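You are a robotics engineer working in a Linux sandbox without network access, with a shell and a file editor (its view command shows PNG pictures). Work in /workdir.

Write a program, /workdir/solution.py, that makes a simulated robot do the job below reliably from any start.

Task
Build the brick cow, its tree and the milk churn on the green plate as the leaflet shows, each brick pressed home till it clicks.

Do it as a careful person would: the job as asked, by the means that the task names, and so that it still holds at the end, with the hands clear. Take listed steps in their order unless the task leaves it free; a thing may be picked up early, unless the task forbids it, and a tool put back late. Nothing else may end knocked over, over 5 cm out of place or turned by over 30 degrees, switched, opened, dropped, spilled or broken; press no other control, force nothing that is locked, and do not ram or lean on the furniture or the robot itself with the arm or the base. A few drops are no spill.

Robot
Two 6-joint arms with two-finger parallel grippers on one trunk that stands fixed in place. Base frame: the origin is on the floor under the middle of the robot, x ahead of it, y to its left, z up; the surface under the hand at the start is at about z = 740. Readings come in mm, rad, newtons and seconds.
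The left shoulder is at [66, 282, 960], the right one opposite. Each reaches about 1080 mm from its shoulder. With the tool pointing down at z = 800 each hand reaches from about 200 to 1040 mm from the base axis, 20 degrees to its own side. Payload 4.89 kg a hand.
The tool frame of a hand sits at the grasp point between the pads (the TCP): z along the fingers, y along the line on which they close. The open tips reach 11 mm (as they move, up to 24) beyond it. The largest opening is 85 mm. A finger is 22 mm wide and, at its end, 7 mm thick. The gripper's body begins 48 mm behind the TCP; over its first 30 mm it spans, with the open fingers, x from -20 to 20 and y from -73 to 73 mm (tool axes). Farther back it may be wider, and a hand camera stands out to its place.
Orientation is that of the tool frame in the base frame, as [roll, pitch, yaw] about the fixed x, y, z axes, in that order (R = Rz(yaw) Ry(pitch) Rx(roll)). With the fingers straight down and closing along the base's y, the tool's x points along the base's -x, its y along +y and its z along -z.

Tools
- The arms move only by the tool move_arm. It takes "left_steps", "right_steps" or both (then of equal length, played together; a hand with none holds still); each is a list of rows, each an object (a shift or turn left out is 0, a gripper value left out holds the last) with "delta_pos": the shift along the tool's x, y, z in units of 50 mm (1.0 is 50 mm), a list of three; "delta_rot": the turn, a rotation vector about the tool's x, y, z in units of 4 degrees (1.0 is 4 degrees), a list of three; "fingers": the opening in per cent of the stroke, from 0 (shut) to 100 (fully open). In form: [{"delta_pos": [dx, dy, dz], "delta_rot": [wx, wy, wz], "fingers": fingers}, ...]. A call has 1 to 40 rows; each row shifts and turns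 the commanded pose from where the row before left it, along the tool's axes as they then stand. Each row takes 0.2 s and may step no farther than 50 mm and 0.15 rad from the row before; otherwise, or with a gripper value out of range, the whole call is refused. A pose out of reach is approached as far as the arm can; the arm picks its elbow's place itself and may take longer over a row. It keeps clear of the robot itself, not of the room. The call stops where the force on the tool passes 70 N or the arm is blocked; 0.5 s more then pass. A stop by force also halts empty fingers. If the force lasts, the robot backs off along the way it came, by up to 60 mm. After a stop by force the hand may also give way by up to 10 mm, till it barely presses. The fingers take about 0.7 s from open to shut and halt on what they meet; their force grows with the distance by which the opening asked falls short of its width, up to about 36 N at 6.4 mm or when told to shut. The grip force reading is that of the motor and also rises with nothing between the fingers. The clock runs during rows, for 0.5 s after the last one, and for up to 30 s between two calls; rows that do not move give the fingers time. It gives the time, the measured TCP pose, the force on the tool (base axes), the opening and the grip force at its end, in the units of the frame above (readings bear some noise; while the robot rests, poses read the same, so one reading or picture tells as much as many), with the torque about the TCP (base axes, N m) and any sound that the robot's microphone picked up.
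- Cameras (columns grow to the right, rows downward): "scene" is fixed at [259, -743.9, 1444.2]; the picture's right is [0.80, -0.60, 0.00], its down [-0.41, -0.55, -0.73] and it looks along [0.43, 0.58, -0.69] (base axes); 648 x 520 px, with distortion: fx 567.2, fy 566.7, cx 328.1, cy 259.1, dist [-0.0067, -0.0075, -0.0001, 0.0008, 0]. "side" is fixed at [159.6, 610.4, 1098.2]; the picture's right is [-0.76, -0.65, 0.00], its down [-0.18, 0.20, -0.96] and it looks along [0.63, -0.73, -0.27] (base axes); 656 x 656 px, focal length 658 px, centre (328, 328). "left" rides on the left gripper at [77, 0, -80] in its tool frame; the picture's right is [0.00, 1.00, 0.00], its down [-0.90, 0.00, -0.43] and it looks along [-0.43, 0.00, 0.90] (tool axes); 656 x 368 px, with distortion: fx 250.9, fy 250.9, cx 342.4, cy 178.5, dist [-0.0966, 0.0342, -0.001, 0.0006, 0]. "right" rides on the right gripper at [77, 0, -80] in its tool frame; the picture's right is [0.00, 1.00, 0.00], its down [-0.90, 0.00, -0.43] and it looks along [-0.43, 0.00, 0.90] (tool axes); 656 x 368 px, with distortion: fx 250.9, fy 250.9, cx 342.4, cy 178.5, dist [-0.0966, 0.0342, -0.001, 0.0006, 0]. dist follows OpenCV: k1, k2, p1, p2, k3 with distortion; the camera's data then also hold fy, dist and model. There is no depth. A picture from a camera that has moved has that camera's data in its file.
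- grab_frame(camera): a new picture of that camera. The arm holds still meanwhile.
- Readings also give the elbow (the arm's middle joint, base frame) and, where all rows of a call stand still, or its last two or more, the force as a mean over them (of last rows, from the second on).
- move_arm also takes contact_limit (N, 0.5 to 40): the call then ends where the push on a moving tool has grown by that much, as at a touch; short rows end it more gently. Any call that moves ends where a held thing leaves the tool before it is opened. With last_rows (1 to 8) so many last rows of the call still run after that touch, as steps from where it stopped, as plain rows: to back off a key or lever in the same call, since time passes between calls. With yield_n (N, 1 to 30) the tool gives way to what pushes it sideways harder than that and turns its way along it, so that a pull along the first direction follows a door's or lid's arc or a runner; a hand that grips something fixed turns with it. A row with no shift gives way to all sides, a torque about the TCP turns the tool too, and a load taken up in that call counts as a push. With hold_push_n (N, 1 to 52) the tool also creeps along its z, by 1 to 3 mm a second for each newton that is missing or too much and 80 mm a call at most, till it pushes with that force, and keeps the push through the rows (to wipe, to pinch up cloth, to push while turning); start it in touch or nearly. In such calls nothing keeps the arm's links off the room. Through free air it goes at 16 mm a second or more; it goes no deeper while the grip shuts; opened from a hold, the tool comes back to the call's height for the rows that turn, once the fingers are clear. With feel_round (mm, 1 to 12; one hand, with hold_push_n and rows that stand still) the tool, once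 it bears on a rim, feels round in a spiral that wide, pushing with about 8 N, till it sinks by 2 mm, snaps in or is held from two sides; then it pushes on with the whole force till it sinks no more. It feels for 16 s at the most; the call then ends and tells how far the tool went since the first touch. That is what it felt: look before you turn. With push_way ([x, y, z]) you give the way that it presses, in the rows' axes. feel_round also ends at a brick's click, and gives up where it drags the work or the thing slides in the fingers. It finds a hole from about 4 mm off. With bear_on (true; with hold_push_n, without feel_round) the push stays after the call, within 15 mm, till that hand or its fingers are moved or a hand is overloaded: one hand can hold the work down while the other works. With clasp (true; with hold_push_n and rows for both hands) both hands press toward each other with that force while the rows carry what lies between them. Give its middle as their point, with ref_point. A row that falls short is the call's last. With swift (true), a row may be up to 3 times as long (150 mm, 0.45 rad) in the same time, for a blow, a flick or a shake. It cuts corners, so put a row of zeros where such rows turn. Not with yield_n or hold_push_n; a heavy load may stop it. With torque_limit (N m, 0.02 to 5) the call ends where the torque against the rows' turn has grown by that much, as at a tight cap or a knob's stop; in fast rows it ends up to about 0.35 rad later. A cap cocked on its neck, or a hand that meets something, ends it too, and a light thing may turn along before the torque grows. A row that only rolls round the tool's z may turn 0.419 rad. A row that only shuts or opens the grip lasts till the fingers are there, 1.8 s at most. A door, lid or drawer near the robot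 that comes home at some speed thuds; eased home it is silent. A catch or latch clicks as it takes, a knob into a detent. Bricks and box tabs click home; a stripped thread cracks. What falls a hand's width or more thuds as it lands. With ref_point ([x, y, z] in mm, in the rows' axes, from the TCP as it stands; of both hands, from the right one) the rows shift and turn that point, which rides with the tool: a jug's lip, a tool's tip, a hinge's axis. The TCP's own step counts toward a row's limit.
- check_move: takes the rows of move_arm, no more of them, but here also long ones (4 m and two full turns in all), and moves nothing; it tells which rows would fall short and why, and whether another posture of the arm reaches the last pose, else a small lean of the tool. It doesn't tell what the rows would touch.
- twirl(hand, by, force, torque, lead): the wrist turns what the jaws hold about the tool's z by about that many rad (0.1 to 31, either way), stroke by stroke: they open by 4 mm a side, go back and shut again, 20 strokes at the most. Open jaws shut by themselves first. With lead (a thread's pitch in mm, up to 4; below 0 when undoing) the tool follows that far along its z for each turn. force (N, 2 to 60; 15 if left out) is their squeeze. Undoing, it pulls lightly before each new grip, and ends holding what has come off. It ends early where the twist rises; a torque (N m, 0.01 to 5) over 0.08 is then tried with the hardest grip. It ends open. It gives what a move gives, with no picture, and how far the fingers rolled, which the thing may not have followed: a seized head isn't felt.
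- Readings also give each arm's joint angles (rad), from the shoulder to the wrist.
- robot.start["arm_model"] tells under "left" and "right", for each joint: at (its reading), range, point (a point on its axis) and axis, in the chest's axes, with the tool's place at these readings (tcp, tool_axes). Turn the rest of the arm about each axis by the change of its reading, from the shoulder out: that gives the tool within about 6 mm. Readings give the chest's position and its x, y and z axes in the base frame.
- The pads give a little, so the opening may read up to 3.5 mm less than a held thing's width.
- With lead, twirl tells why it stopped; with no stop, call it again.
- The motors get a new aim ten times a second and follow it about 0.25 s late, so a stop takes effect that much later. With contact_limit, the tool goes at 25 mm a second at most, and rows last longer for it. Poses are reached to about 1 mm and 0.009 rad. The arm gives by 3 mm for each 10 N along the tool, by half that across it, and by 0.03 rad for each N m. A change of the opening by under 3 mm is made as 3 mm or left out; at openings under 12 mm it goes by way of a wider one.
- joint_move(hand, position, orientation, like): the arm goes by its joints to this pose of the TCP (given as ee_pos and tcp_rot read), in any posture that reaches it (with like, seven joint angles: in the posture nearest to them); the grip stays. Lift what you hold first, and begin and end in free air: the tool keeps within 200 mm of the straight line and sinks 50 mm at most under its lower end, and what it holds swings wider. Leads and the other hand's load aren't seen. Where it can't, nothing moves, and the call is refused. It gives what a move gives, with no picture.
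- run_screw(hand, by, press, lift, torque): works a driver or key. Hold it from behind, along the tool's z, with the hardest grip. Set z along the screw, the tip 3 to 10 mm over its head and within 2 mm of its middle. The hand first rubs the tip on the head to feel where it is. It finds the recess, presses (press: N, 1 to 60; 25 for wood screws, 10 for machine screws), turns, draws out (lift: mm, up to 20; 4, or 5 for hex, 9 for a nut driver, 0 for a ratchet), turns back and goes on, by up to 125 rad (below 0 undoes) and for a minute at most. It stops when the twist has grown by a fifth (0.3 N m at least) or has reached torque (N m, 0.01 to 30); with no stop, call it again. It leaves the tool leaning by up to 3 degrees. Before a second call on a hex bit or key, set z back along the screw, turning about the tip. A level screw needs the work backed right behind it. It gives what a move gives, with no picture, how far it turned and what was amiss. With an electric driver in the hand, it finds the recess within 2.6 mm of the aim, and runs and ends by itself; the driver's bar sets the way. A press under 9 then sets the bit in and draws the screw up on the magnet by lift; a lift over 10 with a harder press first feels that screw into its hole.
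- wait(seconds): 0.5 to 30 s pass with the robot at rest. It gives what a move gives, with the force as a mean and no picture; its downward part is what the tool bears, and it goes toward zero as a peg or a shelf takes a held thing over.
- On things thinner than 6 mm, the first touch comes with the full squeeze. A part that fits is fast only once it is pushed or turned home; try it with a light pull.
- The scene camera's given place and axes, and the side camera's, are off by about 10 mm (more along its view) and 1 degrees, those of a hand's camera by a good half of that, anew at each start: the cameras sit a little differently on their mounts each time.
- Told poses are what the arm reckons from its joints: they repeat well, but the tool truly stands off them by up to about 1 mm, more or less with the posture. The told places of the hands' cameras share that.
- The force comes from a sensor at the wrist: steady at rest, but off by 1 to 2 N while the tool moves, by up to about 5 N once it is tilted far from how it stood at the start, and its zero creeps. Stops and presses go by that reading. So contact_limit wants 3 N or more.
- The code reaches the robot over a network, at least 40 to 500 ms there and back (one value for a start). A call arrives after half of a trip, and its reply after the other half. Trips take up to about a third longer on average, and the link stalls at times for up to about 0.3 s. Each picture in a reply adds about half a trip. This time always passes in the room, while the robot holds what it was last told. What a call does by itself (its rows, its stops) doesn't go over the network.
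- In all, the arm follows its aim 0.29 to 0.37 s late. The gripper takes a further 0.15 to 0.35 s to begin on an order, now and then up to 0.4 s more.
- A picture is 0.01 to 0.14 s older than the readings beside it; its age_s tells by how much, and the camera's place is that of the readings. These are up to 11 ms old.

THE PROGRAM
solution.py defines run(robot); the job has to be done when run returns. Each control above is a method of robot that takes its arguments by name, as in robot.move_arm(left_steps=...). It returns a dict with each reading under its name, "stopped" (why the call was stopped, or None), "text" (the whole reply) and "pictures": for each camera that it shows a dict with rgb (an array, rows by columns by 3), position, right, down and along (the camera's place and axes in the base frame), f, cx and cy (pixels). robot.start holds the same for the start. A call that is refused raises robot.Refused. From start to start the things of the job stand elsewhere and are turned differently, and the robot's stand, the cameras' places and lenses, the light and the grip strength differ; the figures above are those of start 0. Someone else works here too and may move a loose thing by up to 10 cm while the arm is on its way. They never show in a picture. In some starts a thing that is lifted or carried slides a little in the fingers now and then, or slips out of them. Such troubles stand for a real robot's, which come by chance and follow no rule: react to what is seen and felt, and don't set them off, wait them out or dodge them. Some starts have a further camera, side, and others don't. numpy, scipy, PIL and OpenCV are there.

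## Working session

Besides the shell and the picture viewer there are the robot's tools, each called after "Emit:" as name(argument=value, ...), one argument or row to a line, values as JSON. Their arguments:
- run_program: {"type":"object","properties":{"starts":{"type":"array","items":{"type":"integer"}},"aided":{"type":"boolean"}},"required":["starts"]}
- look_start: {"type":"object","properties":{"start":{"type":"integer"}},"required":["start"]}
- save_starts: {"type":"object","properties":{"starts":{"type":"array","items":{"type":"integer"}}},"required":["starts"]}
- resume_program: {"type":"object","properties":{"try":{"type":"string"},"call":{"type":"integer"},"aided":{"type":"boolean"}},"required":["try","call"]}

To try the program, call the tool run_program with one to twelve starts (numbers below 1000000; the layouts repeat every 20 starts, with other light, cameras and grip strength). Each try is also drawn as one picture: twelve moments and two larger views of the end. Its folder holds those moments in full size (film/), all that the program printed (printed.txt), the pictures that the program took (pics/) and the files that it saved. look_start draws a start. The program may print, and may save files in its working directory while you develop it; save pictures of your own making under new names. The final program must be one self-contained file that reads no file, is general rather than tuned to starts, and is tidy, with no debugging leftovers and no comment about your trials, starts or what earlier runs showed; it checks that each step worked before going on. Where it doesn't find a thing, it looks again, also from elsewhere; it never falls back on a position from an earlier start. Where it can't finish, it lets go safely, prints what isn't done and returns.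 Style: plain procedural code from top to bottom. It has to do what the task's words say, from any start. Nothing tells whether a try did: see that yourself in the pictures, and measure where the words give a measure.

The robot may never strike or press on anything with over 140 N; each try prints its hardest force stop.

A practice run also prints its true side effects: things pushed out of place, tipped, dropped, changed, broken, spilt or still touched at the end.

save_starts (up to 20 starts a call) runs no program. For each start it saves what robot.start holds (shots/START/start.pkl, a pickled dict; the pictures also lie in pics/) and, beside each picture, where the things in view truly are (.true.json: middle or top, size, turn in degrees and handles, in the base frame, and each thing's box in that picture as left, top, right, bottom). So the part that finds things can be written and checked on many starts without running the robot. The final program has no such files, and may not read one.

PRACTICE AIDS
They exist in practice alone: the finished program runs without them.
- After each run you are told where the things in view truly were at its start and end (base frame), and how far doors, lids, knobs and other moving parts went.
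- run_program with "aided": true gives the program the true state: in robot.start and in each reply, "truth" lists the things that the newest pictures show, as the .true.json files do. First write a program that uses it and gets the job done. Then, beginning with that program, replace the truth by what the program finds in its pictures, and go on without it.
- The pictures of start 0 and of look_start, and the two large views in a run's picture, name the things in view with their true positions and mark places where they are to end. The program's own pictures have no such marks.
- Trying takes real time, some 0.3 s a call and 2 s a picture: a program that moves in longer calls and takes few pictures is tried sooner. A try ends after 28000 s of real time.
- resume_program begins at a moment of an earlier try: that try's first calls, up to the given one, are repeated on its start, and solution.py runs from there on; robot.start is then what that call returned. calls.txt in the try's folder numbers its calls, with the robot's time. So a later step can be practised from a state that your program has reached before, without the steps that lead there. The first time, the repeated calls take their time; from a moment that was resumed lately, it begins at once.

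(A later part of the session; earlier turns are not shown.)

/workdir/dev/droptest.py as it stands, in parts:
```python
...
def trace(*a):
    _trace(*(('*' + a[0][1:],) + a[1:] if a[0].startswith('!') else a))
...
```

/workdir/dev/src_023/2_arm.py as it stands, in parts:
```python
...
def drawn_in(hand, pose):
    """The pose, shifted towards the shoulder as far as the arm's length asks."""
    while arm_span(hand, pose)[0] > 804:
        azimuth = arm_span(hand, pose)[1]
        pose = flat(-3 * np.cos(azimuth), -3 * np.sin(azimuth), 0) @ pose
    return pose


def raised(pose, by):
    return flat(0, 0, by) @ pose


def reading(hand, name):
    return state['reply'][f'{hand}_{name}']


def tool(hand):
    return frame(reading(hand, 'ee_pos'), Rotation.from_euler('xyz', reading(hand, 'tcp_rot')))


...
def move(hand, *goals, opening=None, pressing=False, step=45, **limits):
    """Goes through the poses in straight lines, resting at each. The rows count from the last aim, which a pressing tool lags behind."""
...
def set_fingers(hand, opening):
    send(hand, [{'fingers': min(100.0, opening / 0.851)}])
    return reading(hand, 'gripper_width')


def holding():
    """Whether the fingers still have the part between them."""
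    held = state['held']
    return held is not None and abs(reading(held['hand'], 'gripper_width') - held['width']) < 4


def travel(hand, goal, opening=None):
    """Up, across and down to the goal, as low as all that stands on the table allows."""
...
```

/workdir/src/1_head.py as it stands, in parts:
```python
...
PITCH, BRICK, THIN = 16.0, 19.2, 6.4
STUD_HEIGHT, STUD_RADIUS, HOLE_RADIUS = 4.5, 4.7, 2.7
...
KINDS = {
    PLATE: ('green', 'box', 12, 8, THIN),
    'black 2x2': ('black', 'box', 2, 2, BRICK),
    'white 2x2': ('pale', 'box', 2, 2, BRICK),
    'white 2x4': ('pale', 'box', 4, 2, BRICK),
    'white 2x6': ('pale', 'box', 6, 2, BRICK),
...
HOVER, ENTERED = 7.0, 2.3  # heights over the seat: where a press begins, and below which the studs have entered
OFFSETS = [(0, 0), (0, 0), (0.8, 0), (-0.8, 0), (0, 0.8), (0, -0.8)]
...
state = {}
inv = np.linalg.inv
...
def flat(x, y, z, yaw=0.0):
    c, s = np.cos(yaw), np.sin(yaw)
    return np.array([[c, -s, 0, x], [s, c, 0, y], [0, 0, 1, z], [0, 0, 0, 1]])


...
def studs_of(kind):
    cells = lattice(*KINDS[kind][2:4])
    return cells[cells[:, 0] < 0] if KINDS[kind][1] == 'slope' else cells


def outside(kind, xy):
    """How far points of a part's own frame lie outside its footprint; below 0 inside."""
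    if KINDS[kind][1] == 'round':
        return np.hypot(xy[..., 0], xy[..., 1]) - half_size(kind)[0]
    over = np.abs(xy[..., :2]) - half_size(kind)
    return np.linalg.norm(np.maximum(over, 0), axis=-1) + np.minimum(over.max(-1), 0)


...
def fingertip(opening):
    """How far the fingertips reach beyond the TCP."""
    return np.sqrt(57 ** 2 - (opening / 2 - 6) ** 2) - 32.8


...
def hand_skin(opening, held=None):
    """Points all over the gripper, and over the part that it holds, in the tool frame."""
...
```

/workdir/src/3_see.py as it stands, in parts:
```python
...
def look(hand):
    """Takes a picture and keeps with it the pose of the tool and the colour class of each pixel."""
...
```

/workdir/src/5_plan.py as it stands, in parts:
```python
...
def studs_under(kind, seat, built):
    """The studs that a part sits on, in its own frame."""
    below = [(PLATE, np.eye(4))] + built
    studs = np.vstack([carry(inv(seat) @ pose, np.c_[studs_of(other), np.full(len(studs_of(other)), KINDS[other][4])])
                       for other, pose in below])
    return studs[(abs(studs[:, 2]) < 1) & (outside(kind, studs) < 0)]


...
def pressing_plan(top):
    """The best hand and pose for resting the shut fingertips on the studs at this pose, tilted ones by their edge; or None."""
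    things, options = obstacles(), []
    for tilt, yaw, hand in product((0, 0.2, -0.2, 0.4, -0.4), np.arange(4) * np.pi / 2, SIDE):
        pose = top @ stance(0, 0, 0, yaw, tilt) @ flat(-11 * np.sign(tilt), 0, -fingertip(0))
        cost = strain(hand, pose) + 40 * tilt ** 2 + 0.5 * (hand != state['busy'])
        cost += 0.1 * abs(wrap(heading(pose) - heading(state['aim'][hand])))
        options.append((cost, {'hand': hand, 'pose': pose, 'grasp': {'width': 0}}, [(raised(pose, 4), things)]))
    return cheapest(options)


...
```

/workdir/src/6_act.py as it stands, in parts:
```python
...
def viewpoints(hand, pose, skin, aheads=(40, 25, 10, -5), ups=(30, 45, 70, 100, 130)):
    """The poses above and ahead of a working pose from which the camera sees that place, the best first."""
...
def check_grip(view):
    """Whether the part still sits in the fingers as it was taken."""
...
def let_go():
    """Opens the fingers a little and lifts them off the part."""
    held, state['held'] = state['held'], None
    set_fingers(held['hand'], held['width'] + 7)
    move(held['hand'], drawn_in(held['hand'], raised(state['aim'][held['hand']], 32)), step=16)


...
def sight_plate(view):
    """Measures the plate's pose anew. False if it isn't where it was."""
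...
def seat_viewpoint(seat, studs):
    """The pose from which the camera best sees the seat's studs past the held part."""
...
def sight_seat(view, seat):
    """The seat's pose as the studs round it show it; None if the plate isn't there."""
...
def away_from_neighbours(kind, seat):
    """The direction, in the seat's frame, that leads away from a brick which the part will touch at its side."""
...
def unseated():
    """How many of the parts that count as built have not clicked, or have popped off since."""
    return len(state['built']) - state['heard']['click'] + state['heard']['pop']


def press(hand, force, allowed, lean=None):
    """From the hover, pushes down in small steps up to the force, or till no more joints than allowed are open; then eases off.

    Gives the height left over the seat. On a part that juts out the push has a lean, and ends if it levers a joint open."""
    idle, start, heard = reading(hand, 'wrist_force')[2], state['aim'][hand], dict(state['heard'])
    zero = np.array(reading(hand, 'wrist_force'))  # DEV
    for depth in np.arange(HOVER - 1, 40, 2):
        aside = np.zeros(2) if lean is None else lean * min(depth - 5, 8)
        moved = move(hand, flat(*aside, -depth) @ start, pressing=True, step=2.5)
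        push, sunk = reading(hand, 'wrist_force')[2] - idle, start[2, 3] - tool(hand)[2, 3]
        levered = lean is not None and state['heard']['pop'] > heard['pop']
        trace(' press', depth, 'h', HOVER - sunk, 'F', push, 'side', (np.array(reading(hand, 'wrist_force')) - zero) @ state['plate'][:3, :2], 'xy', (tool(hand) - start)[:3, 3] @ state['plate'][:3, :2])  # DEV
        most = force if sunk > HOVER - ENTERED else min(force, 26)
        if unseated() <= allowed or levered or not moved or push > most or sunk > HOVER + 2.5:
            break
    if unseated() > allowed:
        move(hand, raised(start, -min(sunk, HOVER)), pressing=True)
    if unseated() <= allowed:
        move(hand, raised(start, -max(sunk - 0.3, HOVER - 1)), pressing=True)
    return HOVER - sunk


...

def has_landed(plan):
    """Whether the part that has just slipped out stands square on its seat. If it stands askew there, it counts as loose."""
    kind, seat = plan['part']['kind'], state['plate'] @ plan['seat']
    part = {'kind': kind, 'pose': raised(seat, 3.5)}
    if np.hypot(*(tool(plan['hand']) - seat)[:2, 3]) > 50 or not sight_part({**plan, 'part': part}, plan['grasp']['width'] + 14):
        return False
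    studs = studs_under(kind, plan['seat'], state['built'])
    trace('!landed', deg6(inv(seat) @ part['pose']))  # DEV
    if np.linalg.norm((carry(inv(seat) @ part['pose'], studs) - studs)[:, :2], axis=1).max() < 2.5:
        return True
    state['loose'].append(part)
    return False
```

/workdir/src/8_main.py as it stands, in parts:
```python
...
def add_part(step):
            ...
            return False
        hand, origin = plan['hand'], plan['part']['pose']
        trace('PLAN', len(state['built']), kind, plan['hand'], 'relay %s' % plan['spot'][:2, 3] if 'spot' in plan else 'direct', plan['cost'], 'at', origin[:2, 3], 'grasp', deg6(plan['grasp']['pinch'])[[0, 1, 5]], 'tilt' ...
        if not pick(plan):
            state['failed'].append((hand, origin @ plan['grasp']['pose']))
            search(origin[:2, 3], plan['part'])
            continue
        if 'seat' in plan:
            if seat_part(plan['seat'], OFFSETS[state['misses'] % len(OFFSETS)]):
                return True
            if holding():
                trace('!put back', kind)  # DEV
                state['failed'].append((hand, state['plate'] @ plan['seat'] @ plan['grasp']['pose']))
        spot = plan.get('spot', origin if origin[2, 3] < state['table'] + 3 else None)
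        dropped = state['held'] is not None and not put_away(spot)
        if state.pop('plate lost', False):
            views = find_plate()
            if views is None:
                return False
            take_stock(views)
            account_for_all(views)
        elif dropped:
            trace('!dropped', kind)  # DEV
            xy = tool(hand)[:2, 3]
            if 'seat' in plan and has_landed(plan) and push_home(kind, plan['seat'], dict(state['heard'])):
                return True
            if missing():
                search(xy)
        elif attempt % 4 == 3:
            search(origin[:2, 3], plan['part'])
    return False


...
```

View /tmp/crop.png

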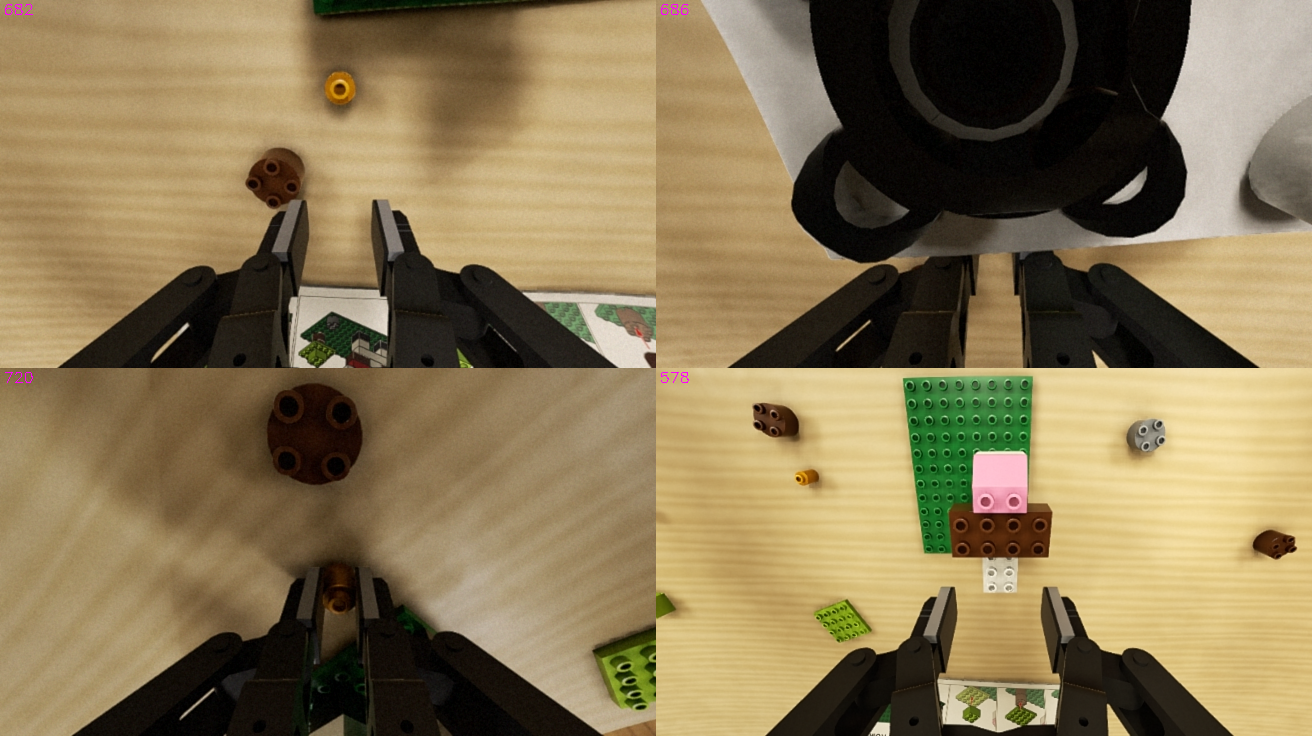

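```bash
cd /workdir; cp -r src dev/src_025; python3 - <<'E'
s=open('src/6_act.py').read()
a=s.index('def press(hand'); b=s.index('def has_landed')
new='''def press(hand, over, force, allowed, lean=None):
    """From so far over the seat, pushes down in small steps till the force is reached or no more joints than allowed are open.

    Eases off and gives the height left. On a part that juts out the push has a lean, and ends if it levers a joint open."""
    idle, seated, pops = reading(hand, 'wrist_force')[2], raised(state['aim'][hand], -over), state['heard']['pop']
    zero = np.array(reading(hand, 'wrist_force'))  # DEV
    for aim in range(1, -33, -2):
        aside = np.zeros(2) if lean is None else lean * min(2 - aim, 8)
        moved = move(hand, flat(*aside, aim) @ seated, pressing=True, step=2.5)
        push, height = reading(hand, 'wrist_force')[2] - idle, tool(hand)[2, 3] - seated[2, 3]
        levered = lean is not None and state['heard']['pop'] > pops
        trace(' press', HOVER - aim, 'h', height, 'F', push, 'side', (np.array(reading(hand, 'wrist_force')) - zero) @ state['plate'][:3, :2], 'xy', (tool(hand) - seated)[:3, 3] @ state['plate'][:3, :2])  # DEV
        most = force if height < ENTERED else min(force, 26)
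        if unseated() <= allowed or levered or not moved or push > most or height < -2.5:
            break
    if unseated() > allowed:
        move(hand, raised(seated, max(height, 0)), pressing=True)
    if unseated() <= allowed:
        move(hand, raised(seated, min(height + 0.3, 1)), pressing=True)
    return height


def push_down(plan, force, allowed, lean=None):
    """Presses at the plan's pose, with the shut fingertips or, if its grasp has a width, with a new grip. Gives the height left."""
    if plan is None:
        return 0
    hand, width, on_plate = plan['hand'], plan['grasp']['width'], inv(state['plate']) @ plan['pose']
    opening, over = (width + 7, 3) if width else (0, HOVER)
    set_fingers(hand, opening)
    there = next(viewpoints(hand, plan['pose'], hand_skin(opening)), None)
    if there is not None and travel(hand, there):
        sight_plate(look(hand))
    pose, height = state['plate'] @ on_plate, HOVER
    if not travel(hand, raised(pose, 28)):
        return 0
    if move(hand, raised(pose, over), step=5, contact_limit=5) and abs(set_fingers(hand, 0) - width) < 4:
        height = press(hand, over, force, allowed, lean)
    set_fingers(hand, opening)
    move(hand, drawn_in(hand, raised(pose, 32)), step=16)
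    return height


def firm_up(allowed):
    """Presses on top of each stack, the newest first, as long as more joints than allowed are open."""
    for foot in [seat for _, seat in state['built'][::-1] if seat[2, 3] < BRICK]:
        if unseated() > allowed:
            level = max(seat[2, 3] + KINDS[kind][4] for kind, seat in state['built'] if outside(kind, (inv(seat) @ foot)[:2, 3]) < 0)
            push_down(pressing_plan(state['plate'] @ flat(*foot[:2, 3], level + STUD_HEIGHT)), 30, allowed)
            trace('!firm up', state['heard'], unseated())  # DEV


def lean_for(kind, seat):
    """None, or the slant of the push on a part that juts out beyond the legs: the nose's leans towards them, a horn's is straight."""
    if KINDS[kind][1] == 'slope' or len(studs_of(kind)) == 1:
        return -0.2 * (state['plate'] @ seat)[:2, :2] @ away_from_neighbours(kind, seat)
    return None


def push_home(plan, heard):
    """Presses a part that stands free on its seat, unless it has clicked since these sounds. True once it is home.

    Fingertips on the studs of a slope or a round brick would cock it, so these are gripped anew."""
    kind, seat = plan['part']['kind'], plan['seat']
    studs, lean = studs_under(kind, seat, state['built']), lean_for(kind, seat)
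    before = len(state['built']) - heard['click'] + heard['pop']
    state['built'].append((kind, seat))
    for attempt, times in enumerate((1.4, 1.9, 1.9)):
        if attempt == 2 or (lean is not None and state['heard']['pop'] > heard['pop']):
            firm_up(before)
        if unseated() <= before:
            return True
        trace('!no click', kind)  # DEV
        if KINDS[kind][1] != 'box' and len(studs) > 1:
            push = {**plan, 'pose': state['plate'] @ seat @ plan['grasp']['pose']}
        else:
            push = pressing_plan(state['plate'] @ seat @ flat(*studs.mean(0)[:2], KINDS[kind][4] + STUD_HEIGHT))
        height = push_down(push, times * (6 + 2.8 * len(studs)), before, lean)
        if abs(height) > (ENTERED if attempt else 3):
            break
    if unseated() <= before or abs(height) < ENTERED:
        return True
    trace('!no click from above', kind)  # DEV
    state['misses'] += 1
    state['built'].pop()
    state['loose'].append({'kind': kind, 'pose': raised(state['plate'] @ seat, STUD_HEIGHT)})
    return False


def seat_part(plan, offset):
    """Carries the held part to its seat and presses it home, aiming off by the offset. True once it is on its studs.

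    A part that may have entered is never lifted, as the plate would come with it: it is let go and pressed again."""
    held, seat = state['held'], plan['seat']
    hand, kind = held['hand'], held['kind']
    studs = studs_under(kind, seat, state['built'])
    if not (travel(hand, seat_viewpoint(seat, studs)) and holding()):
        return False
    view = look(hand)
    pose = sight_seat(view, seat) if check_grip(view) else None
    if pose is None or not line_up(pose @ flat(*held['pinch'][:2, :2] @ offset, 0), away_from_neighbours(kind, seat), studs):
        return False
    heard = dict(state['heard'])
    height = press(hand, HOVER, 6 + 2.8 * len(studs), unseated() - 1, lean_for(kind, seat))
    if state['heard'] == heard and len(studs) == 1 and height > ENTERED:
        trace('!no click', kind)  # DEV
        state['misses'] += 1
        return False
    let_go()
    return push_home(plan, heard)


'''
open('src/6_act.py','w').write(s[:a]+new+s[b:])
s=open('src/8_main.py').read()
s=s.replace("seat_part(plan['seat'], OFFSETS","seat_part(plan, OFFSETS").replace("push_home(kind, plan['seat'], dict","push_home(plan, dict")
open('src/8_main.py','w').write(s)
s=open('src/5_plan.py').read()
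s=s.replace("flat(-11 * np.sign(tilt), 0, -fingertip(0))","flat(-11 * np.sign(tilt), 0, 5 * abs(tilt) - fingertip(0))")
open('src/5_plan.py','w').write(s)
E
cat > dev/seatdrop2.py <<'E'

# ---------------------------------------------------------------- dev: aligned drops and slides over the seat
_line_up, _add = line_up, add_part
RNG = np.random.default_rng(0)
FAULT = {}
def add_part(step):
    global RNG
    if len(state['built']) == 0:
        RNG = np.random.default_rng(int(state['plate'][0, 3] * 100) + 1)
        FAULT.update(drop=set(RNG.choice(20, 2, replace=False)) | {12, 15, 16, 17})
    return _add(step)
def line_up(pose, away, studs):
    n = len(state['built'])
    if n not in FAULT['drop']:
        return _line_up(pose, away, studs)
    FAULT['drop'].discard(n)
    held = state['held']; hand, to_tool = held['hand'], inv(held['grip'])
    if not _line_up(pose, away, studs): return False
    at = state['aim'][hand]
    trace('!FAULT drop', held['kind'])
    set_fingers(hand, held['width'] + 8); move(hand, raised(at, 30)); set_fingers(hand, 0)
    return False
E
./build.sh dev dev/seatdrop2.py
```

```text
1791 solution.py
```

Emit:
run_program(
  starts=[73,79,80,81,82,83,84,85],
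  aided=true,
)

```text
start 73: the program ran to its end; ended at 1058 s after 626 calls; force stops 0; side effects: none; picture: runs/026_start73/film.png
truly, at the start (base frame, mm): green base plate middle [724.0, -218.0, 745.0], turned -7.0 degrees; black two-by-two brick middle [514.0, 86.0, 752.0], turned 32.0 degrees; black two-by-two brick middle [781.0, -107.0, 752.0], turned -148.0 degrees; white two-by-two brick middle [543.0, -370.0, 752.0], turned -45.0 degrees; white two-by-two brick middle [621.0, 198.0, 752.0], turned 23.0 degrees; white two-by-six brick middle [686.0, 11.0, 752.0], turned -138.0 degrees; brown two-by-two brick middle [557.0, -11.0, 752.0], turned 137.0 degrees; white two-by-two brick middle [623.0, 128.0, 752.0], turned -22.0 degrees; brown two-by-three brick middle [574.0, -177.0, 752.0], turned 22.0 degrees; white two-by-four building plate middle [710.0, 199.0, 745.0], turned -105.0 degrees; red two-by-three brick middle [568.0, -90.0, 752.0], turned 127.0 degrees; white two-by-four brick middle [834.0, -500.0, 752.0], turned -164.0 degrees; brown two-by-four brick middle [816.0, 164.0, 752.0], turned 53.0 degrees; pink two-by-two sloped brick middle [606.0, -650.0, 752.0], turned -87.0 degrees; yellow round brick middle [669.0, -332.0, 752.0], turned -119.0 degrees; yellow round brick middle [517.0, -248.0, 752.0], turned 63.0 degrees
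truly, at the end (base frame, mm): green base plate middle [723.0, -221.0, 745.0], turned -8.0 degrees; black two-by-two brick middle [807.0, -200.0, 758.0], turned -8.0 degrees; black two-by-two brick middle [744.0, -191.0, 758.0], turned 172.0 degrees; white two-by-two brick middle [744.0, -191.0, 777.0], turned -8.0 degrees; white two-by-two brick middle [807.0, -200.0, 777.0], turned -8.0 degrees; white two-by-six brick middle [775.0, -196.0, 797.0], turned 172.0 degrees; brown two-by-two brick middle [807.0, -200.0, 816.0], turned 82.0 degrees; white two-by-two brick middle [775.0, -196.0, 816.0], turned -98.0 degrees; brown two-by-three brick middle [736.0, -190.0, 816.0], turned -8.0 degrees; white two-by-four building plate middle [791.0, -198.0, 829.0], turned 172.0 degrees; red two-by-three brick middle [736.0, -190.0, 835.0], turned 172.0 degrees; white two-by-four brick middle [728.0, -189.0, 854.0], turned 172.0 degrees; brown two-by-four brick middle [744.0, -191.0, 873.0], turned 82.0 degrees; pink two-by-two sloped brick middle [712.0, -186.0, 874.0], turned 172.0 degrees; yellow round brick middle [733.0, -213.0, 893.0], turned -127.0 degrees; yellow round brick middle [739.0, -166.0, 893.0], turned 82.0 degrees
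192|327 !FAULT drop white 2x6
197|335 !dropped white 2x6
199|337 !landed [0.03 0.02 3.74 0.34 -0.05 -0.02]
199|337 !no click white 2x6
254|427 !search [575.00 -178.00]
392|658 !FAULT drop pink slope
397|666 !dropped pink slope
399|668 !landed [-0.79 -0.32 3.52 -0.53 0.09 0.14]
399|668 !no click pink slope
448|748 !FAULT drop yellow round
453|755 !dropped yellow round
455|757 !landed [-0.05 0.84 3.64 0.60 -0.07 0.00]
455|757 !no click yellow round
481|805 !FAULT drop brown round
486|813 !dropped brown round
489|816 !landed [-0.28 1.09 3.58 0.01 -0.42 -0.31]
489|816 !no click brown round
520|871 !FAULT drop grey round
525|879 !dropped grey round
528|883 !landed [-0.83 -0.26 3.42 0.10 0.11 -0.24]
528|883 !no click grey round
556|936 !FAULT drop brown round
561|944 !dropped brown round
564|947 !landed [-0.54 -0.12 3.77 0.13 0.14 -0.07]
564|947 !no click brown round
The cow, the tree and the churn are built.
calls 627 real s 565

start 79: the program ran to its end; ended at 1019 s after 682 calls; force stops 0; side effects: none; picture: runs/026_start79/film.png
truly, at the start (base frame, mm): green base plate middle [504.0, 26.0, 745.0], turned -1.0 degrees; black two-by-two brick middle [656.0, 133.0, 752.0], turned -105.0 degrees; black two-by-two brick middle [559.0, -203.0, 752.0], turned 172.0 degrees; white two-by-two brick middle [682.0, -294.0, 752.0], turned -87.0 degrees; white two-by-two brick middle [511.0, 426.0, 752.0], turned 124.0 degrees; white two-by-six brick middle [760.0, 89.0, 752.0], turned -123.0 degrees; brown two-by-two brick middle [553.0, 227.0, 752.0], turned 5.0 degrees; white two-by-two brick middle [530.0, 294.0, 752.0], turned -42.0 degrees; brown two-by-three brick middle [544.0, 148.0, 752.0], turned -43.0 degrees; white two-by-four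 building plate middle [713.0, -79.0, 745.0], turned 42.0 degrees; red two-by-three brick middle [607.0, -118.0, 752.0], turned 162.0 degrees; white two-by-four brick middle [481.0, -91.0, 752.0], turned -89.0 degrees; brown two-by-four brick middle [768.0, 222.0, 752.0], turned -48.0 degrees; pink two-by-two sloped brick middle [528.0, -344.0, 752.0], turned -125.0 degrees; yellow round brick middle [495.0, -163.0, 752.0], turned -151.0 degrees; yellow round brick middle [526.0, -397.0, 752.0], turned 3.0 degrees
truly, at the end (base frame, mm): green base plate middle [502.0, 26.0, 745.0], turned -2.0 degrees; black two-by-two brick middle [519.0, 58.0, 758.0], turned 178.0 degrees; black two-by-two brick middle [583.0, 56.0, 758.0], turned 178.0 degrees; white two-by-two brick middle [583.0, 56.0, 777.0], turned -92.0 degrees; white two-by-two brick middle [519.0, 58.0, 777.0], turned 88.0 degrees; white two-by-six brick middle [551.0, 57.0, 797.0], turned 178.0 degrees; brown two-by-two brick middle [583.0, 56.0, 816.0], turned -2.0 degrees; white two-by-two brick middle [551.0, 57.0, 816.0], turned -2.0 degrees; brown two-by-three brick middle [511.0, 58.0, 816.0], turned -2.0 degrees; white two-by-four building plate middle [567.0, 57.0, 829.0], turned -2.0 degrees; red two-by-three brick middle [511.0, 58.0, 835.0], turned 178.0 degrees; white two-by-four brick middle [503.0, 59.0, 854.0], turned -2.0 degrees; brown two-by-four brick middle [519.0, 58.0, 873.0], turned -92.0 degrees; pink two-by-two sloped brick middle [487.0, 59.0, 874.0], turned 178.0 degrees; yellow round brick middle [512.0, 82.0, 893.0], turned -123.0 degrees; yellow round brick middle [511.0, 35.0, 893.0], turned 54.0 degrees
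251|367 !no click brown 2x3
348|503 !FAULT drop brown 2x4
353|510 !dropped brown 2x4
355|511 !landed [-0.12 -0.10 3.20 -0.21 -0.12 -0.15]
355|511 !no click brown 2x4
383|554 !FAULT drop pink slope
388|561 !dropped pink slope
390|562 !search [488.40 59.50]
402|573 !voted pink slope [500.09 59.84 844.05] 1.68
414|594 !standing pink slope pink slope [489.00 60.00]
414|594 !righting right width 31.80 approach [-0.00 0.00 -1.00] release [-0.00 0.00 -1.00] up [0.00 0.00 1.00] at [540.00 170.00 740.05]
437|637 !plate found [502.00 27.00 740.05 0.00 0.00 177.72]
502|735 !FAULT drop yellow round
507|742 !dropped yellow round
509|743 !landed [0.26 0.10 3.55 -0.20 -0.34 -0.00]
509|743 !no click yellow round
537|786 !FAULT drop brown round
542|793 !dropped brown round
545|796 !landed [-0.44 0.33 3.77 -0.10 -0.21 0.33]
545|796 !no click brown round
577|845 !FAULT drop grey round
582|852 !dropped grey round
585|855 !landed [-0.54 -0.41 3.65 0.13 -0.01 -0.14]
585|855 !no click grey round
619|912 !FAULT drop brown round
624|919 !dropped brown round
627|922 !landed [-0.60 0.31 3.72 0.11 -0.03 0.27]
627|922 !no click brown round
The cow, the tree and the churn are built.
calls 683 real s 573

start 80: the program ran to its end; ended at 1010 s after 719 calls; force stops 0; side effects: none; picture: runs/026_start80/film.png
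truly, at the start (base frame, mm): green base plate middle [662.0, -115.0, 745.0], turned 34.0 degrees; black two-by-two brick middle [726.0, 323.0, 752.0], turned -10.0 degrees; black two-by-two brick middle [663.0, -407.0, 752.0], turned -46.0 degrees; white two-by-two brick middle [694.0, -485.0, 752.0], turned 137.0 degrees; white two-by-two brick middle [917.0, 186.0, 752.0], turned 135.0 degrees; white two-by-six brick middle [937.0, 48.0, 752.0], turned 92.0 degrees; brown two-by-two brick middle [727.0, 46.0, 752.0], turned 88.0 degrees; white two-by-two brick middle [590.0, 152.0, 752.0], turned -167.0 degrees; brown two-by-three brick middle [675.0, 220.0, 752.0], turned 168.0 degrees; white two-by-four building plate middle [803.0, 44.0, 745.0], turned -130.0 degrees; red two-by-three brick middle [637.0, 55.0, 752.0], turned 40.0 degrees; white two-by-four brick middle [661.0, -342.0, 752.0], turned -171.0 degrees; brown two-by-four brick middle [829.0, 184.0, 752.0], turned 179.0 degrees; pink two-by-two sloped brick middle [626.0, -562.0, 752.0], turned 172.0 degrees; yellow round brick middle [570.0, -513.0, 752.0], turned 98.0 degrees; yellow round brick middle [720.0, -266.0, 752.0], turned 82.0 degrees
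truly, at the end (base frame, mm): green base plate middle [658.0, -114.0, 745.0], turned 30.0 degrees; black two-by-two brick middle [655.0, -78.0, 758.0], turned -60.0 degrees; black two-by-two brick middle [710.0, -46.0, 758.0], turned 30.0 degrees; white two-by-two brick middle [655.0, -78.0, 777.0], turned -150.0 degrees; white two-by-two brick middle [683.0, -62.0, 816.0], turned -149.0 degrees; white two-by-six brick middle [683.0, -62.0, 797.0], turned -150.0 degrees; brown two-by-two brick middle [711.0, -46.0, 816.0], turned 30.0 degrees; white two-by-two brick middle [710.0, -46.0, 777.0], turned 121.0 degrees; brown two-by-three brick middle [648.0, -82.0, 816.0], turned -150.0 degrees; white two-by-four building plate middle [697.0, -54.0, 829.0], turned -150.0 degrees; red two-by-three brick middle [648.0, -82.0, 835.0], turned 30.0 degrees; white two-by-four brick middle [642.0, -86.0, 854.0], turned -150.0 degrees; brown two-by-four brick middle [655.0, -78.0, 873.0], turned 120.0 degrees; pink two-by-two sloped brick middle [628.0, -94.0, 873.0], turned -150.0 degrees; yellow round brick middle [661.0, -103.0, 893.0], turned 163.0 degrees; yellow round brick middle [636.0, -62.0, 893.0], turned 113.0 degrees
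161|226 !search [694.00 -485.00]
173|237 !voted grey round [844.00 -50.00 743.81] 1.60
185|257 !standing grey round grey round [835.00 -67.00]
417|582 !FAULT drop pink slope
422|588 !dropped pink slope
424|589 !search [631.10 -96.00]
436|600 !voted pink slope [638.65 -99.82 851.81] 1.90
448|619 !standing pink slope pink slope [631.00 -95.00]
448|619 !righting left width 31.80 approach [-0.00 -0.00 -1.00] release [-0.00 -0.00 -1.00] up [0.00 0.00 1.00] at [580.00 10.00 739.81]
472|660 !plate found [661.00 -114.00 739.81 -0.00 -0.00 -149.18]
569|794 !FAULT drop brown round
574|801 !dropped brown round
577|804 !landed [0.15 0.91 3.69 0.04 0.03 0.24]
577|804 !no click brown round
605|848 !FAULT drop grey round
610|854 !dropped grey round
612|856 !landed [-0.96 0.54 3.66 -0.04 -0.08 0.32]
612|856 !no click grey round
640|901 !FAULT drop brown round
645|907 !dropped brown round
648|910 !landed [-0.48 -0.10 3.81 0.02 0.04 0.16]
648|910 !no click brown round
698|983 !FAULT drop lime 2x2
703|990 !dropped lime 2x2
705|991 !landed [0.07 0.20 3.39 0.12 -0.28 0.10]
705|991 !no click lime 2x2
The cow, the tree and the churn are built.
calls 720 real s 559

start 81: the program ran to its end; ended at 966 s after 608 calls; force stops 0; side effects: none; picture: runs/026_start81/film.png
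truly, at the start (base frame, mm): green base plate middle [757.0, -238.0, 745.0], turned -7.0 degrees; black two-by-two brick middle [842.0, 183.0, 752.0], turned 177.0 degrees; black two-by-two brick middle [734.0, -591.0, 752.0], turned -116.0 degrees; white two-by-two brick middle [608.0, -173.0, 752.0], turned 91.0 degrees; white two-by-two brick middle [547.0, 126.0, 752.0], turned -177.0 degrees; white two-by-six brick middle [687.0, 190.0, 752.0], turned -93.0 degrees; brown two-by-two brick middle [566.0, 208.0, 752.0], turned 122.0 degrees; white two-by-two brick middle [819.0, 81.0, 752.0], turned -118.0 degrees; brown two-by-three brick middle [541.0, -53.0, 752.0], turned -41.0 degrees; white two-by-four building plate middle [523.0, -156.0, 745.0], turned -87.0 degrees; red two-by-three brick middle [694.0, 42.0, 752.0], turned -20.0 degrees; white two-by-four brick middle [538.0, -470.0, 752.0], turned -89.0 degrees; brown two-by-four brick middle [615.0, 382.0, 752.0], turned -73.0 degrees; pink two-by-two sloped brick middle [516.0, -378.0, 752.0], turned -147.0 degrees; yellow round brick middle [717.0, -347.0, 752.0], turned 152.0 degrees; yellow round brick middle [683.0, -365.0, 752.0], turned 88.0 degrees
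truly, at the end (base frame, mm): green base plate middle [755.0, -238.0, 745.0], turned -8.0 degrees; black two-by-two brick middle [775.0, -209.0, 758.0], turned 172.0 degrees; black two-by-two brick middle [838.0, -217.0, 758.0], turned -98.0 degrees; white two-by-two brick middle [839.0, -217.0, 777.0], turned 82.0 degrees; white two-by-two brick middle [775.0, -209.0, 777.0], turned 172.0 degrees; white two-by-six brick middle [807.0, -213.0, 797.0], turned 172.0 degrees; brown two-by-two brick middle [839.0, -217.0, 816.0], turned 83.0 degrees; white two-by-two brick middle [807.0, -213.0, 816.0], turned 172.0 degrees; brown two-by-three brick middle [767.0, -208.0, 816.0], turned -8.0 degrees; white two-by-four building plate middle [823.0, -215.0, 829.0], turned 172.0 degrees; red two-by-three brick middle [767.0, -208.0, 835.0], turned -8.0 degrees; white two-by-four brick middle [760.0, -206.0, 854.0], turned -8.0 degrees; brown two-by-four brick middle [776.0, -209.0, 873.0], turned 82.0 degrees; pink two-by-two sloped brick middle [744.0, -204.0, 874.0], turned 172.0 degrees; yellow round brick middle [771.0, -184.0, 893.0], turned 174.0 degrees; yellow round brick middle [765.0, -231.0, 893.0], turned 93.0 degrees
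90|142 !put back black 2x2
354|573 !FAULT drop brown 2x4
359|580 !dropped brown 2x4
361|581 !landed [-0.15 -0.43 3.46 0.24 0.20 0.08]
361|581 !no click brown 2x4
386|622 !FAULT drop pink slope
391|629 !dropped pink slope
393|630 !landed [-0.56 0.15 3.57 -0.11 0.36 0.09]
393|630 !no click pink slope
459|731 !FAULT drop brown round
464|739 !dropped brown round
467|742 !landed [-0.15 0.47 3.65 -0.17 -0.19 -0.02]
467|742 !no click brown round
494|787 !FAULT drop grey round
499|794 !dropped grey round
502|797 !landed [-0.41 -0.48 3.56 0.01 -0.09 -0.11]
502|797 !no click grey round
527|840 !FAULT drop brown round
532|847 !dropped brown round
535|850 !landed [-0.26 0.27 3.46 0.00 0.10 0.00]
535|850 !no click brown round
607|963 !firm up {'click': 21, 'pop': 1} 0
The cow, the tree and the churn are built.
calls 609 real s 525

start 82: the program ran to its end; ended at 989 s after 629 calls; force stops 0; side effects: none; picture: runs/026_start82/film.png
truly, at the start (base frame, mm): green base plate middle [739.0, -240.0, 745.0], turned 5.0 degrees; black two-by-two brick middle [533.0, -205.0, 752.0], turned 116.0 degrees; black two-by-two brick middle [473.0, -107.0, 752.0], turned 135.0 degrees; white two-by-two brick middle [772.0, -90.0, 752.0], turned 75.0 degrees; white two-by-two brick middle [703.0, -9.0, 752.0], turned 46.0 degrees; white two-by-six brick middle [592.0, 134.0, 752.0], turned 64.0 degrees; brown two-by-two brick middle [650.0, 281.0, 752.0], turned -30.0 degrees; white two-by-two brick middle [501.0, 333.0, 752.0], turned -142.0 degrees; brown two-by-three brick middle [488.0, 49.0, 752.0], turned 133.0 degrees; white two-by-four building plate middle [572.0, -90.0, 745.0], turned 139.0 degrees; red two-by-three brick middle [670.0, -126.0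, 752.0], turned 93.0 degrees; white two-by-four brick middle [577.0, -576.0, 752.0], turned 67.0 degrees; brown two-by-four brick middle [775.0, 190.0, 752.0], turned 127.0 degrees; pink two-by-two sloped brick middle [521.0, -280.0, 752.0], turned -26.0 degrees; yellow round brick middle [497.0, -367.0, 752.0], turned 156.0 degrees; yellow round brick middle [748.0, -612.0, 752.0], turned -85.0 degrees
truly, at the end (base frame, mm): green base plate middle [738.0, -243.0, 745.0], turned 5.0 degrees; black two-by-two brick middle [815.0, -204.0, 758.0], turned 95.0 degrees; black two-by-two brick middle [751.0, -210.0, 758.0], turned 95.0 degrees; white two-by-two brick middle [751.0, -210.0, 777.0], turned 95.0 degrees; white two-by-two brick middle [815.0, -204.0, 777.0], turned 5.0 degrees; white two-by-six brick middle [783.0, -207.0, 797.0], turned 5.0 degrees; brown two-by-two brick middle [815.0, -204.0, 816.0], turned 5.0 degrees; white two-by-two brick middle [783.0, -207.0, 816.0], turned 95.0 degrees; brown two-by-three brick middle [743.0, -210.0, 816.0], turned -175.0 degrees; white two-by-four building plate middle [799.0, -206.0, 829.0], turned -175.0 degrees; red two-by-three brick middle [743.0, -210.0, 835.0], turned 5.0 degrees; white two-by-four brick middle [735.0, -211.0, 854.0], turned -175.0 degrees; brown two-by-four brick middle [751.0, -210.0, 873.0], turned 95.0 degrees; pink two-by-two sloped brick middle [719.0, -212.0, 874.0], turned -175.0 degrees; yellow round brick middle [745.0, -234.0, 893.0], turned 178.0 degrees; yellow round brick middle [741.0, -186.0, 893.0], turned -20.0 degrees
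158|240 !FAULT drop white 2x2
163|247 !dropped white 2x2
165|249 !landed [-0.29 -0.13 3.60 0.12 -0.15 -0.31]
165|249 !no click white 2x2
354|552 !FAULT drop white 2x4
359|559 !dropped white 2x4
361|560 !landed [0.18 0.20 3.23 -0.11 0.06 0.02]
361|560 !no click white 2x4
416|652 !FAULT drop pink slope
421|660 !dropped pink slope
423|661 !landed [-0.54 -0.19 3.47 -0.10 0.02 -0.31]
423|661 !no click pink slope
495|775 !FAULT drop brown round
500|782 !dropped brown round
503|785 !landed [-0.55 -0.24 3.60 0.13 0.12 -0.23]
503|785 !no click brown round
530|834 !FAULT drop grey round
535|841 !dropped grey round
537|843 !landed [0.61 -0.51 3.11 0.08 0.03 0.09]
537|843 !no click grey round
565|889 !FAULT drop brown round
570|896 !dropped brown round
573|899 !landed [0.23 0.60 3.65 0.13 -0.01 0.07]
573|899 !no click brown round
The cow, the tree and the churn are built.
calls 630 real s 540

start 83: the program ran to its end; ended at 1198 s after 734 calls; force stops 0; side effects: none; picture: runs/026_start83/film.png
truly, at the start (base frame, mm): green base plate middle [762.0, -158.0, 745.0], turned -93.0 degrees; black two-by-two brick middle [646.0, -135.0, 752.0], turned -118.0 degrees; black two-by-two brick middle [642.0, -304.0, 752.0], turned 130.0 degrees; white two-by-two brick middle [878.0, -377.0, 752.0], turned 23.0 degrees; white two-by-two brick middle [816.0, 83.0, 752.0], turned -141.0 degrees; white two-by-six brick middle [871.0, 302.0, 752.0], turned -167.0 degrees; brown two-by-two brick middle [892.0, 137.0, 752.0], turned 177.0 degrees; white two-by-two brick middle [922.0, 47.0, 752.0], turned -25.0 degrees; brown two-by-three brick middle [635.0, 47.0, 752.0], turned 73.0 degrees; white two-by-four building plate middle [631.0, 157.0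, 745.0], turned -54.0 degrees; red two-by-three brick middle [731.0, 14.0, 752.0], turned -2.0 degrees; white two-by-four brick middle [828.0, -577.0, 752.0], turned 51.0 degrees; brown two-by-four brick middle [734.0, 316.0, 752.0], turned 74.0 degrees; pink two-by-two sloped brick middle [625.0, -230.0, 752.0], turned 80.0 degrees; yellow round brick middle [891.0, -326.0, 752.0], turned -152.0 degrees; yellow round brick middle [731.0, -575.0, 752.0], turned 155.0 degrees
truly, at the end (base frame, mm): green base plate middle [760.0, -157.0, 745.0], turned -93.0 degrees; black two-by-two brick middle [729.0, -139.0, 758.0], turned -93.0 degrees; black two-by-two brick middle [733.0, -76.0, 758.0], turned 87.0 degrees; white two-by-two brick middle [733.0, -76.0, 777.0], turned -3.0 degrees; white two-by-two brick middle [730.0, -139.0, 777.0], turned -93.0 degrees; white two-by-six brick middle [731.0, -108.0, 797.0], turned 87.0 degrees; brown two-by-two brick middle [733.0, -76.0, 816.0], turned 177.0 degrees; white two-by-two brick middle [731.0, -108.0, 816.0], turned -93.0 degrees; brown two-by-three brick middle [729.0, -148.0, 816.0], turned 87.0 degrees; white two-by-four building plate middle [732.0, -92.0, 829.0], turned -93.0 degrees; red two-by-three brick middle [729.0, -148.0, 835.0], turned -93.0 degrees; white two-by-four brick middle [729.0, -156.0, 854.0], turned 87.0 degrees; brown two-by-four brick middle [730.0, -140.0, 873.0], turned -3.0 degrees; pink two-by-two sloped brick middle [728.0, -171.0, 873.0], turned -93.0 degrees; yellow round brick middle [706.0, -146.0, 893.0], turned -155.0 degrees; yellow round brick middle [754.0, -149.0, 892.0], turned -165.0 degrees
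108|170 !search [646.00 -135.00]
138|211 !FAULT drop black 2x2
143|219 !dropped black 2x2
145|220 !landed [-0.50 -0.27 3.14 0.06 0.01 -0.06]
145|220 !no click black 2x2
184|282 !missed left [1.25 -3.51 2.92 0.00 0.00 -0.00] [850.03 39.79 814.32] [-0.50 -0.40 -1.00]
194|297 !dropped white 2x2
194|297 !search [816.20 83.60]
384|607 !FAULT drop brown 2x4
389|615 !dropped brown 2x4
391|617 !landed [0.19 0.12 3.00 -0.16 -0.35 -0.12]
391|617 !no click brown 2x4
418|664 !FAULT drop pink slope
423|673 !dropped pink slope
425|674 !landed [-1.07 0.58 3.52 0.39 -0.10 -0.10]
425|674 !no click pink slope
495|788 !FAULT drop brown round
500|796 !dropped brown round
503|799 !landed [0.17 -0.19 3.48 -0.13 -0.19 -0.09]
503|799 !no click brown round
528|844 !put back grey round
547|887 !FAULT drop grey round
552|895 !dropped grey round
554|897 !landed [-0.92 0.64 3.50 -0.11 -0.17 0.80]
554|897 !no click grey round
598|982 !FAULT drop brown round
603|989 !dropped brown round
606|993 !landed [-0.02 0.28 3.58 -0.05 -0.04 -0.28]
606|993 !no click brown round
632|1035 !dropped lime 4x4 plate
634|1036 !search [801.10 -260.90]
646|1049 !voted lime 4x4 plate [780.00 -298.00 743.48] 3.98
658|1073 !lying lime 4x4 plate [788.00 -262.00 743.48] 9.58 misfit 5.84 centre [780.34 -295.64 748.24] up [0.02 -0.08 1.00] x [0.89 0.46 0.02]
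658|1073 !righting right width 63.80 approach [-0.04 0.07 -1.00] release [0.00 0.00 -1.00] up [-0.02 -0.01 1.00] at [780.09 -369.95 740.11]
681|1113 !plate found [760.00 -158.00 739.48 -0.00 -0.00 -93.74]
The cow, the tree and the churn are built.
calls 735 real s 631

start 84: the program ran to its end; ended at 1548 s after 1059 calls; force stops 0; side effects: none; picture: runs/026_start84/film.png
truly, at the start (base frame, mm): green base plate middle [558.0, -150.0, 745.0], turned -89.0 degrees; black two-by-two brick middle [698.0, -210.0, 752.0], turned 148.0 degrees; black two-by-two brick middle [451.0, -384.0, 752.0], turned -39.0 degrees; white two-by-two brick middle [427.0, -80.0, 752.0], turned 155.0 degrees; white two-by-two brick middle [675.0, -147.0, 752.0], turned -173.0 degrees; white two-by-six brick middle [495.0, 225.0, 752.0], turned 81.0 degrees; brown two-by-two brick middle [684.0, -10.0, 752.0], turned -132.0 degrees; white two-by-two brick middle [630.0, 69.0, 752.0], turned -178.0 degrees; brown two-by-three brick middle [692.0, 217.0, 752.0], turned -9.0 degrees; white two-by-four building plate middle [435.0, 388.0, 745.0], turned -142.0 degrees; red two-by-three brick middle [485.0, 47.0, 752.0], turned 178.0 degrees; white two-by-four brick middle [631.0, -324.0, 752.0], turned -10.0 degrees; brown two-by-four brick middle [518.0, 350.0, 752.0], turned 118.0 degrees; pink two-by-two sloped brick middle [599.0, -465.0, 752.0], turned 134.0 degrees; yellow round brick middle [531.0, -295.0, 752.0], turned 142.0 degrees; yellow round brick middle [589.0, -592.0, 752.0], turned 85.0 degrees
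truly, at the end (base frame, mm): green base plate middle [556.0, -152.0, 745.0], turned -89.0 degrees; black two-by-two brick middle [588.0, -167.0, 758.0], turned -179.0 degrees; black two-by-two brick middle [589.0, -231.0, 758.0], turned 1.0 degrees; white two-by-two brick middle [589.0, -199.0, 816.0], turned -179.0 degrees; white two-by-two brick middle [589.0, -231.0, 777.0], turned -179.0 degrees; white two-by-six brick middle [589.0, -199.0, 797.0], turned 91.0 degrees; brown two-by-two brick middle [590.0, -231.0, 816.0], turned -179.0 degrees; white two-by-two brick middle [588.0, -167.0, 777.0], turned -179.0 degrees; brown two-by-three brick middle [588.0, -159.0, 816.0], turned -89.0 degrees; white two-by-four building plate middle [590.0, -215.0, 829.0], turned 91.0 degrees; red two-by-three brick middle [589.0, -159.0, 835.0], turned 91.0 degrees; white two-by-four brick middle [589.0, -151.0, 854.0], turned 91.0 degrees; brown two-by-four brick middle [589.0, -167.0, 873.0], turned -179.0 degrees; pink two-by-two sloped brick middle [589.0, -135.0, 874.0], turned 91.0 degrees; yellow round brick middle [613.0, -159.0, 892.0], turned 173.0 degrees; yellow round brick middle [565.0, -159.0, 893.0], turned 146.0 degrees
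16
797|1165 !lying brown round [580.00 174.00 743.32] 8.02 misfit 8.76 centre [577.74 173.06 750.42] up [-0.12 0.02 0.99] x [0.99 -0.10 0.12]
799|1174 !search [578.00 173.00]
811|1185 !voted brown round [584.00 174.00 743.32] 3.19
823|1205 !lying brown round [580.00 174.00 743.32] 7.87 misfit 8.65 centre [577.75 173.13 750.44] up [-0.12 0.01 0.99] x [0.99 -0.06 0.12]
825|1212 !search [578.00 173.00]
837|1222 !voted brown round [580.00 174.00 743.32] 3.18
849|1241 !lying brown round [580.00 174.00 743.32] 7.90 misfit 8.47 centre [577.71 173.24 750.55] up [-0.11 -0.00 0.99] x [0.99 -0.00 0.11]
851|1250 !search [577.00 173.00]
863|1261 !voted brown round [580.00 170.00 743.32] 2.98
875|1280 !lying brown round [580.00 174.00 743.32] 7.67 misfit 10.78 centre [577.75 173.14 750.62] up [-0.12 0.00 0.99] x [0.99 0.05 0.12]
877|1288 !search [578.00 173.00]
889|1299 !voted brown round [580.00 170.00 743.32] 3.13
901|1318 !lying brown round [580.00 174.00 743.32] 8.02 misfit 10.54 centre [577.68 173.33 750.64] up [-0.11 0.02 0.99] x [0.70 0.72 0.06]
903|1324 !search [578.00 173.00]
915|1336 !voted brown round [580.00 170.00 743.32] 3.05
927|1355 !lying brown round [580.00 170.00 743.32] 7.91 misfit 10.38 centre [577.58 173.20 750.50] up [-0.12 0.03 0.99] x [0.70 0.71 0.06]
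929|1362 !search [577.00 173.00]
941|1373 !voted brown round [580.00 170.00 743.32] 2.99
953|1392 !lying brown round [580.00 174.00 743.32] 7.79 misfit 11.01 centre [577.64 173.14 750.77] up [-0.12 0.00 0.99] x [0.99 0.00 0.12]
955|1399 !search [578.00 173.00]
967|1410 !voted brown round [580.00 170.00 743.32] 2.94
979|1429 !lying brown round [580.00 170.00 743.32] 7.80 misfit 11.04 centre [577.72 173.05 750.65] up [-0.12 0.02 0.99] x [0.99 0.04 0.12]
981|1436 !search [578.00 173.00]
993|1447 !voted brown round [584.00 174.00 743.32] 3.14
1005|1466 !lying brown round [580.00 174.00 743.32] 7.91 misfit 9.15 centre [577.69 173.11 750.55] up [-0.11 0.02 0.99] x [0.99 -0.08 0.11]
1007|1473 !search [578.00 173.00]
1019|1484 !voted brown round [580.00 170.00 743.32] 3.06
1031|1503 !lying brown round [580.00 174.00 743.32] 7.83 misfit 10.17 centre [577.63 173.38 750.62] up [-0.12 0.03 0.99] x [0.64 0.76 0.06]
1033|1511 !search [577.00 173.00]
1045|1521 !voted brown round [584.00 174.00 743.32] 3.03
1057|1540 !lying brown round [580.00 174.00 743.32] 7.80 misfit 8.80 centre [577.68 173.18 750.75] up [-0.11 0.03 0.99] x [0.99 -0.07 0.12]
Not done: brown round, lime 4x4 plate, lime 2x2
calls 1060 real s 817

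start 85: the program ran to its end; ended at 1134 s after 787 calls; force stops 0; side effects: none; picture: runs/026_start85/film.png
truly, at the start (base frame, mm): green base plate middle [845.0, -119.0, 745.0], turned -117.0 degrees; black two-by-two brick middle [707.0, -11.0, 752.0], turned 95.0 degrees; black two-by-two brick middle [820.0, -315.0, 752.0], turned 153.0 degrees; white two-by-two brick middle [757.0, -601.0, 752.0], turned -29.0 degrees; white two-by-two brick middle [672.0, 285.0, 752.0], turned -172.0 degrees; white two-by-six brick middle [960.0, 198.0, 752.0], turned -4.0 degrees; brown two-by-two brick middle [758.0, 78.0, 752.0], turned -80.0 degrees; white two-by-two brick middle [815.0, 126.0, 752.0], turned -14.0 degrees; brown two-by-three brick middle [817.0, 245.0, 752.0], turned 65.0 degrees; white two-by-four building plate middle [836.0, 378.0, 745.0], turned 107.0 degrees; red two-by-three brick middle [894.0, 92.0, 752.0], turned 53.0 degrees; white two-by-four brick middle [742.0, -305.0, 752.0], turned 5.0 degrees; brown two-by-four brick middle [646.0, 111.0, 752.0], turned -33.0 degrees; pink two-by-two sloped brick middle [888.0, -270.0, 752.0], turned -111.0 degrees; yellow round brick middle [674.0, -456.0, 752.0], turned -172.0 degrees; yellow round brick middle [723.0, -460.0, 752.0], turned -91.0 degrees
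truly, at the end (base frame, mm): green base plate middle [845.0, -117.0, 745.0], turned -119.0 degrees; black two-by-two brick middle [855.0, -32.0, 758.0], turned 61.0 degrees; black two-by-two brick middle [824.0, -88.0, 758.0], turned 151.0 degrees; white two-by-two brick middle [855.0, -32.0, 777.0], turned 61.0 degrees; white two-by-two brick middle [840.0, -60.0, 816.0], turned -119.0 degrees; white two-by-six brick middle [840.0, -60.0, 796.0], turned 61.0 degrees; brown two-by-two brick middle [855.0, -32.0, 816.0], turned -119.0 degrees; white two-by-two brick middle [824.0, -88.0, 777.0], turned -29.0 degrees; brown two-by-three brick middle [820.0, -95.0, 816.0], turned 61.0 degrees; white two-by-four building plate middle [847.0, -46.0, 829.0], turned -119.0 degrees; red two-by-three brick middle [820.0, -95.0, 835.0], turned 61.0 degrees; white two-by-four brick middle [817.0, -102.0, 854.0], turned 61.0 degrees; brown two-by-four brick middle [824.0, -88.0, 873.0], turned -29.0 degrees; pink two-by-two sloped brick middle [809.0, -116.0, 873.0], turned -119.0 degrees; yellow round brick middle [799.0, -84.0, 893.0], turned -141.0 degrees; yellow round brick middle [841.0, -107.0, 893.0], turned -90.0 degrees
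134|186 !put back white 2x2
233|338 !search [758.00 78.00]
406|602 !dropped white 2x4
406|602 !search [786.60 -203.40]
430|630 !FAULT drop white 2x4
435|637 !dropped white 2x4
437|638 !landed [-0.23 -0.16 3.14 -0.08 -0.04 -0.19]
437|638 !no click white 2x4
486|707 !FAULT drop pink slope
491|714 !dropped pink slope
493|715 !search [809.60 -117.70]
505|726 !voted pink slope [810.82 -125.15 863.65] 3.66
517|745 !standing pink slope pink slope [809.00 -117.00]
517|745 !righting right width 31.80 approach [-0.00 -0.00 -1.00] release [-0.00 -0.00 -1.00] up [0.00 0.00 1.00] at [720.00 -30.00 739.65]
540|778 !plate found [844.00 -119.00 739.65 -0.00 -0.00 -118.08]
635|905 !FAULT drop brown round
640|912 !dropped brown round
643|915 !landed [0.34 0.23 3.39 -0.09 0.17 -0.02]
643|915 !no click brown round
671|958 !FAULT drop grey round
676|965 !dropped grey round
678|966 !landed [-0.43 0.30 3.59 0.03 -0.02 0.07]
678|966 !no click grey round
718|1040 !FAULT drop brown round
723|1047 !dropped brown round
726|1050 !landed [-0.54 -0.19 3.78 -0.16 0.03 -0.01]
726|1050 !no click brown round
The cow, the tree and the churn are built.
calls 788 real s 596
```

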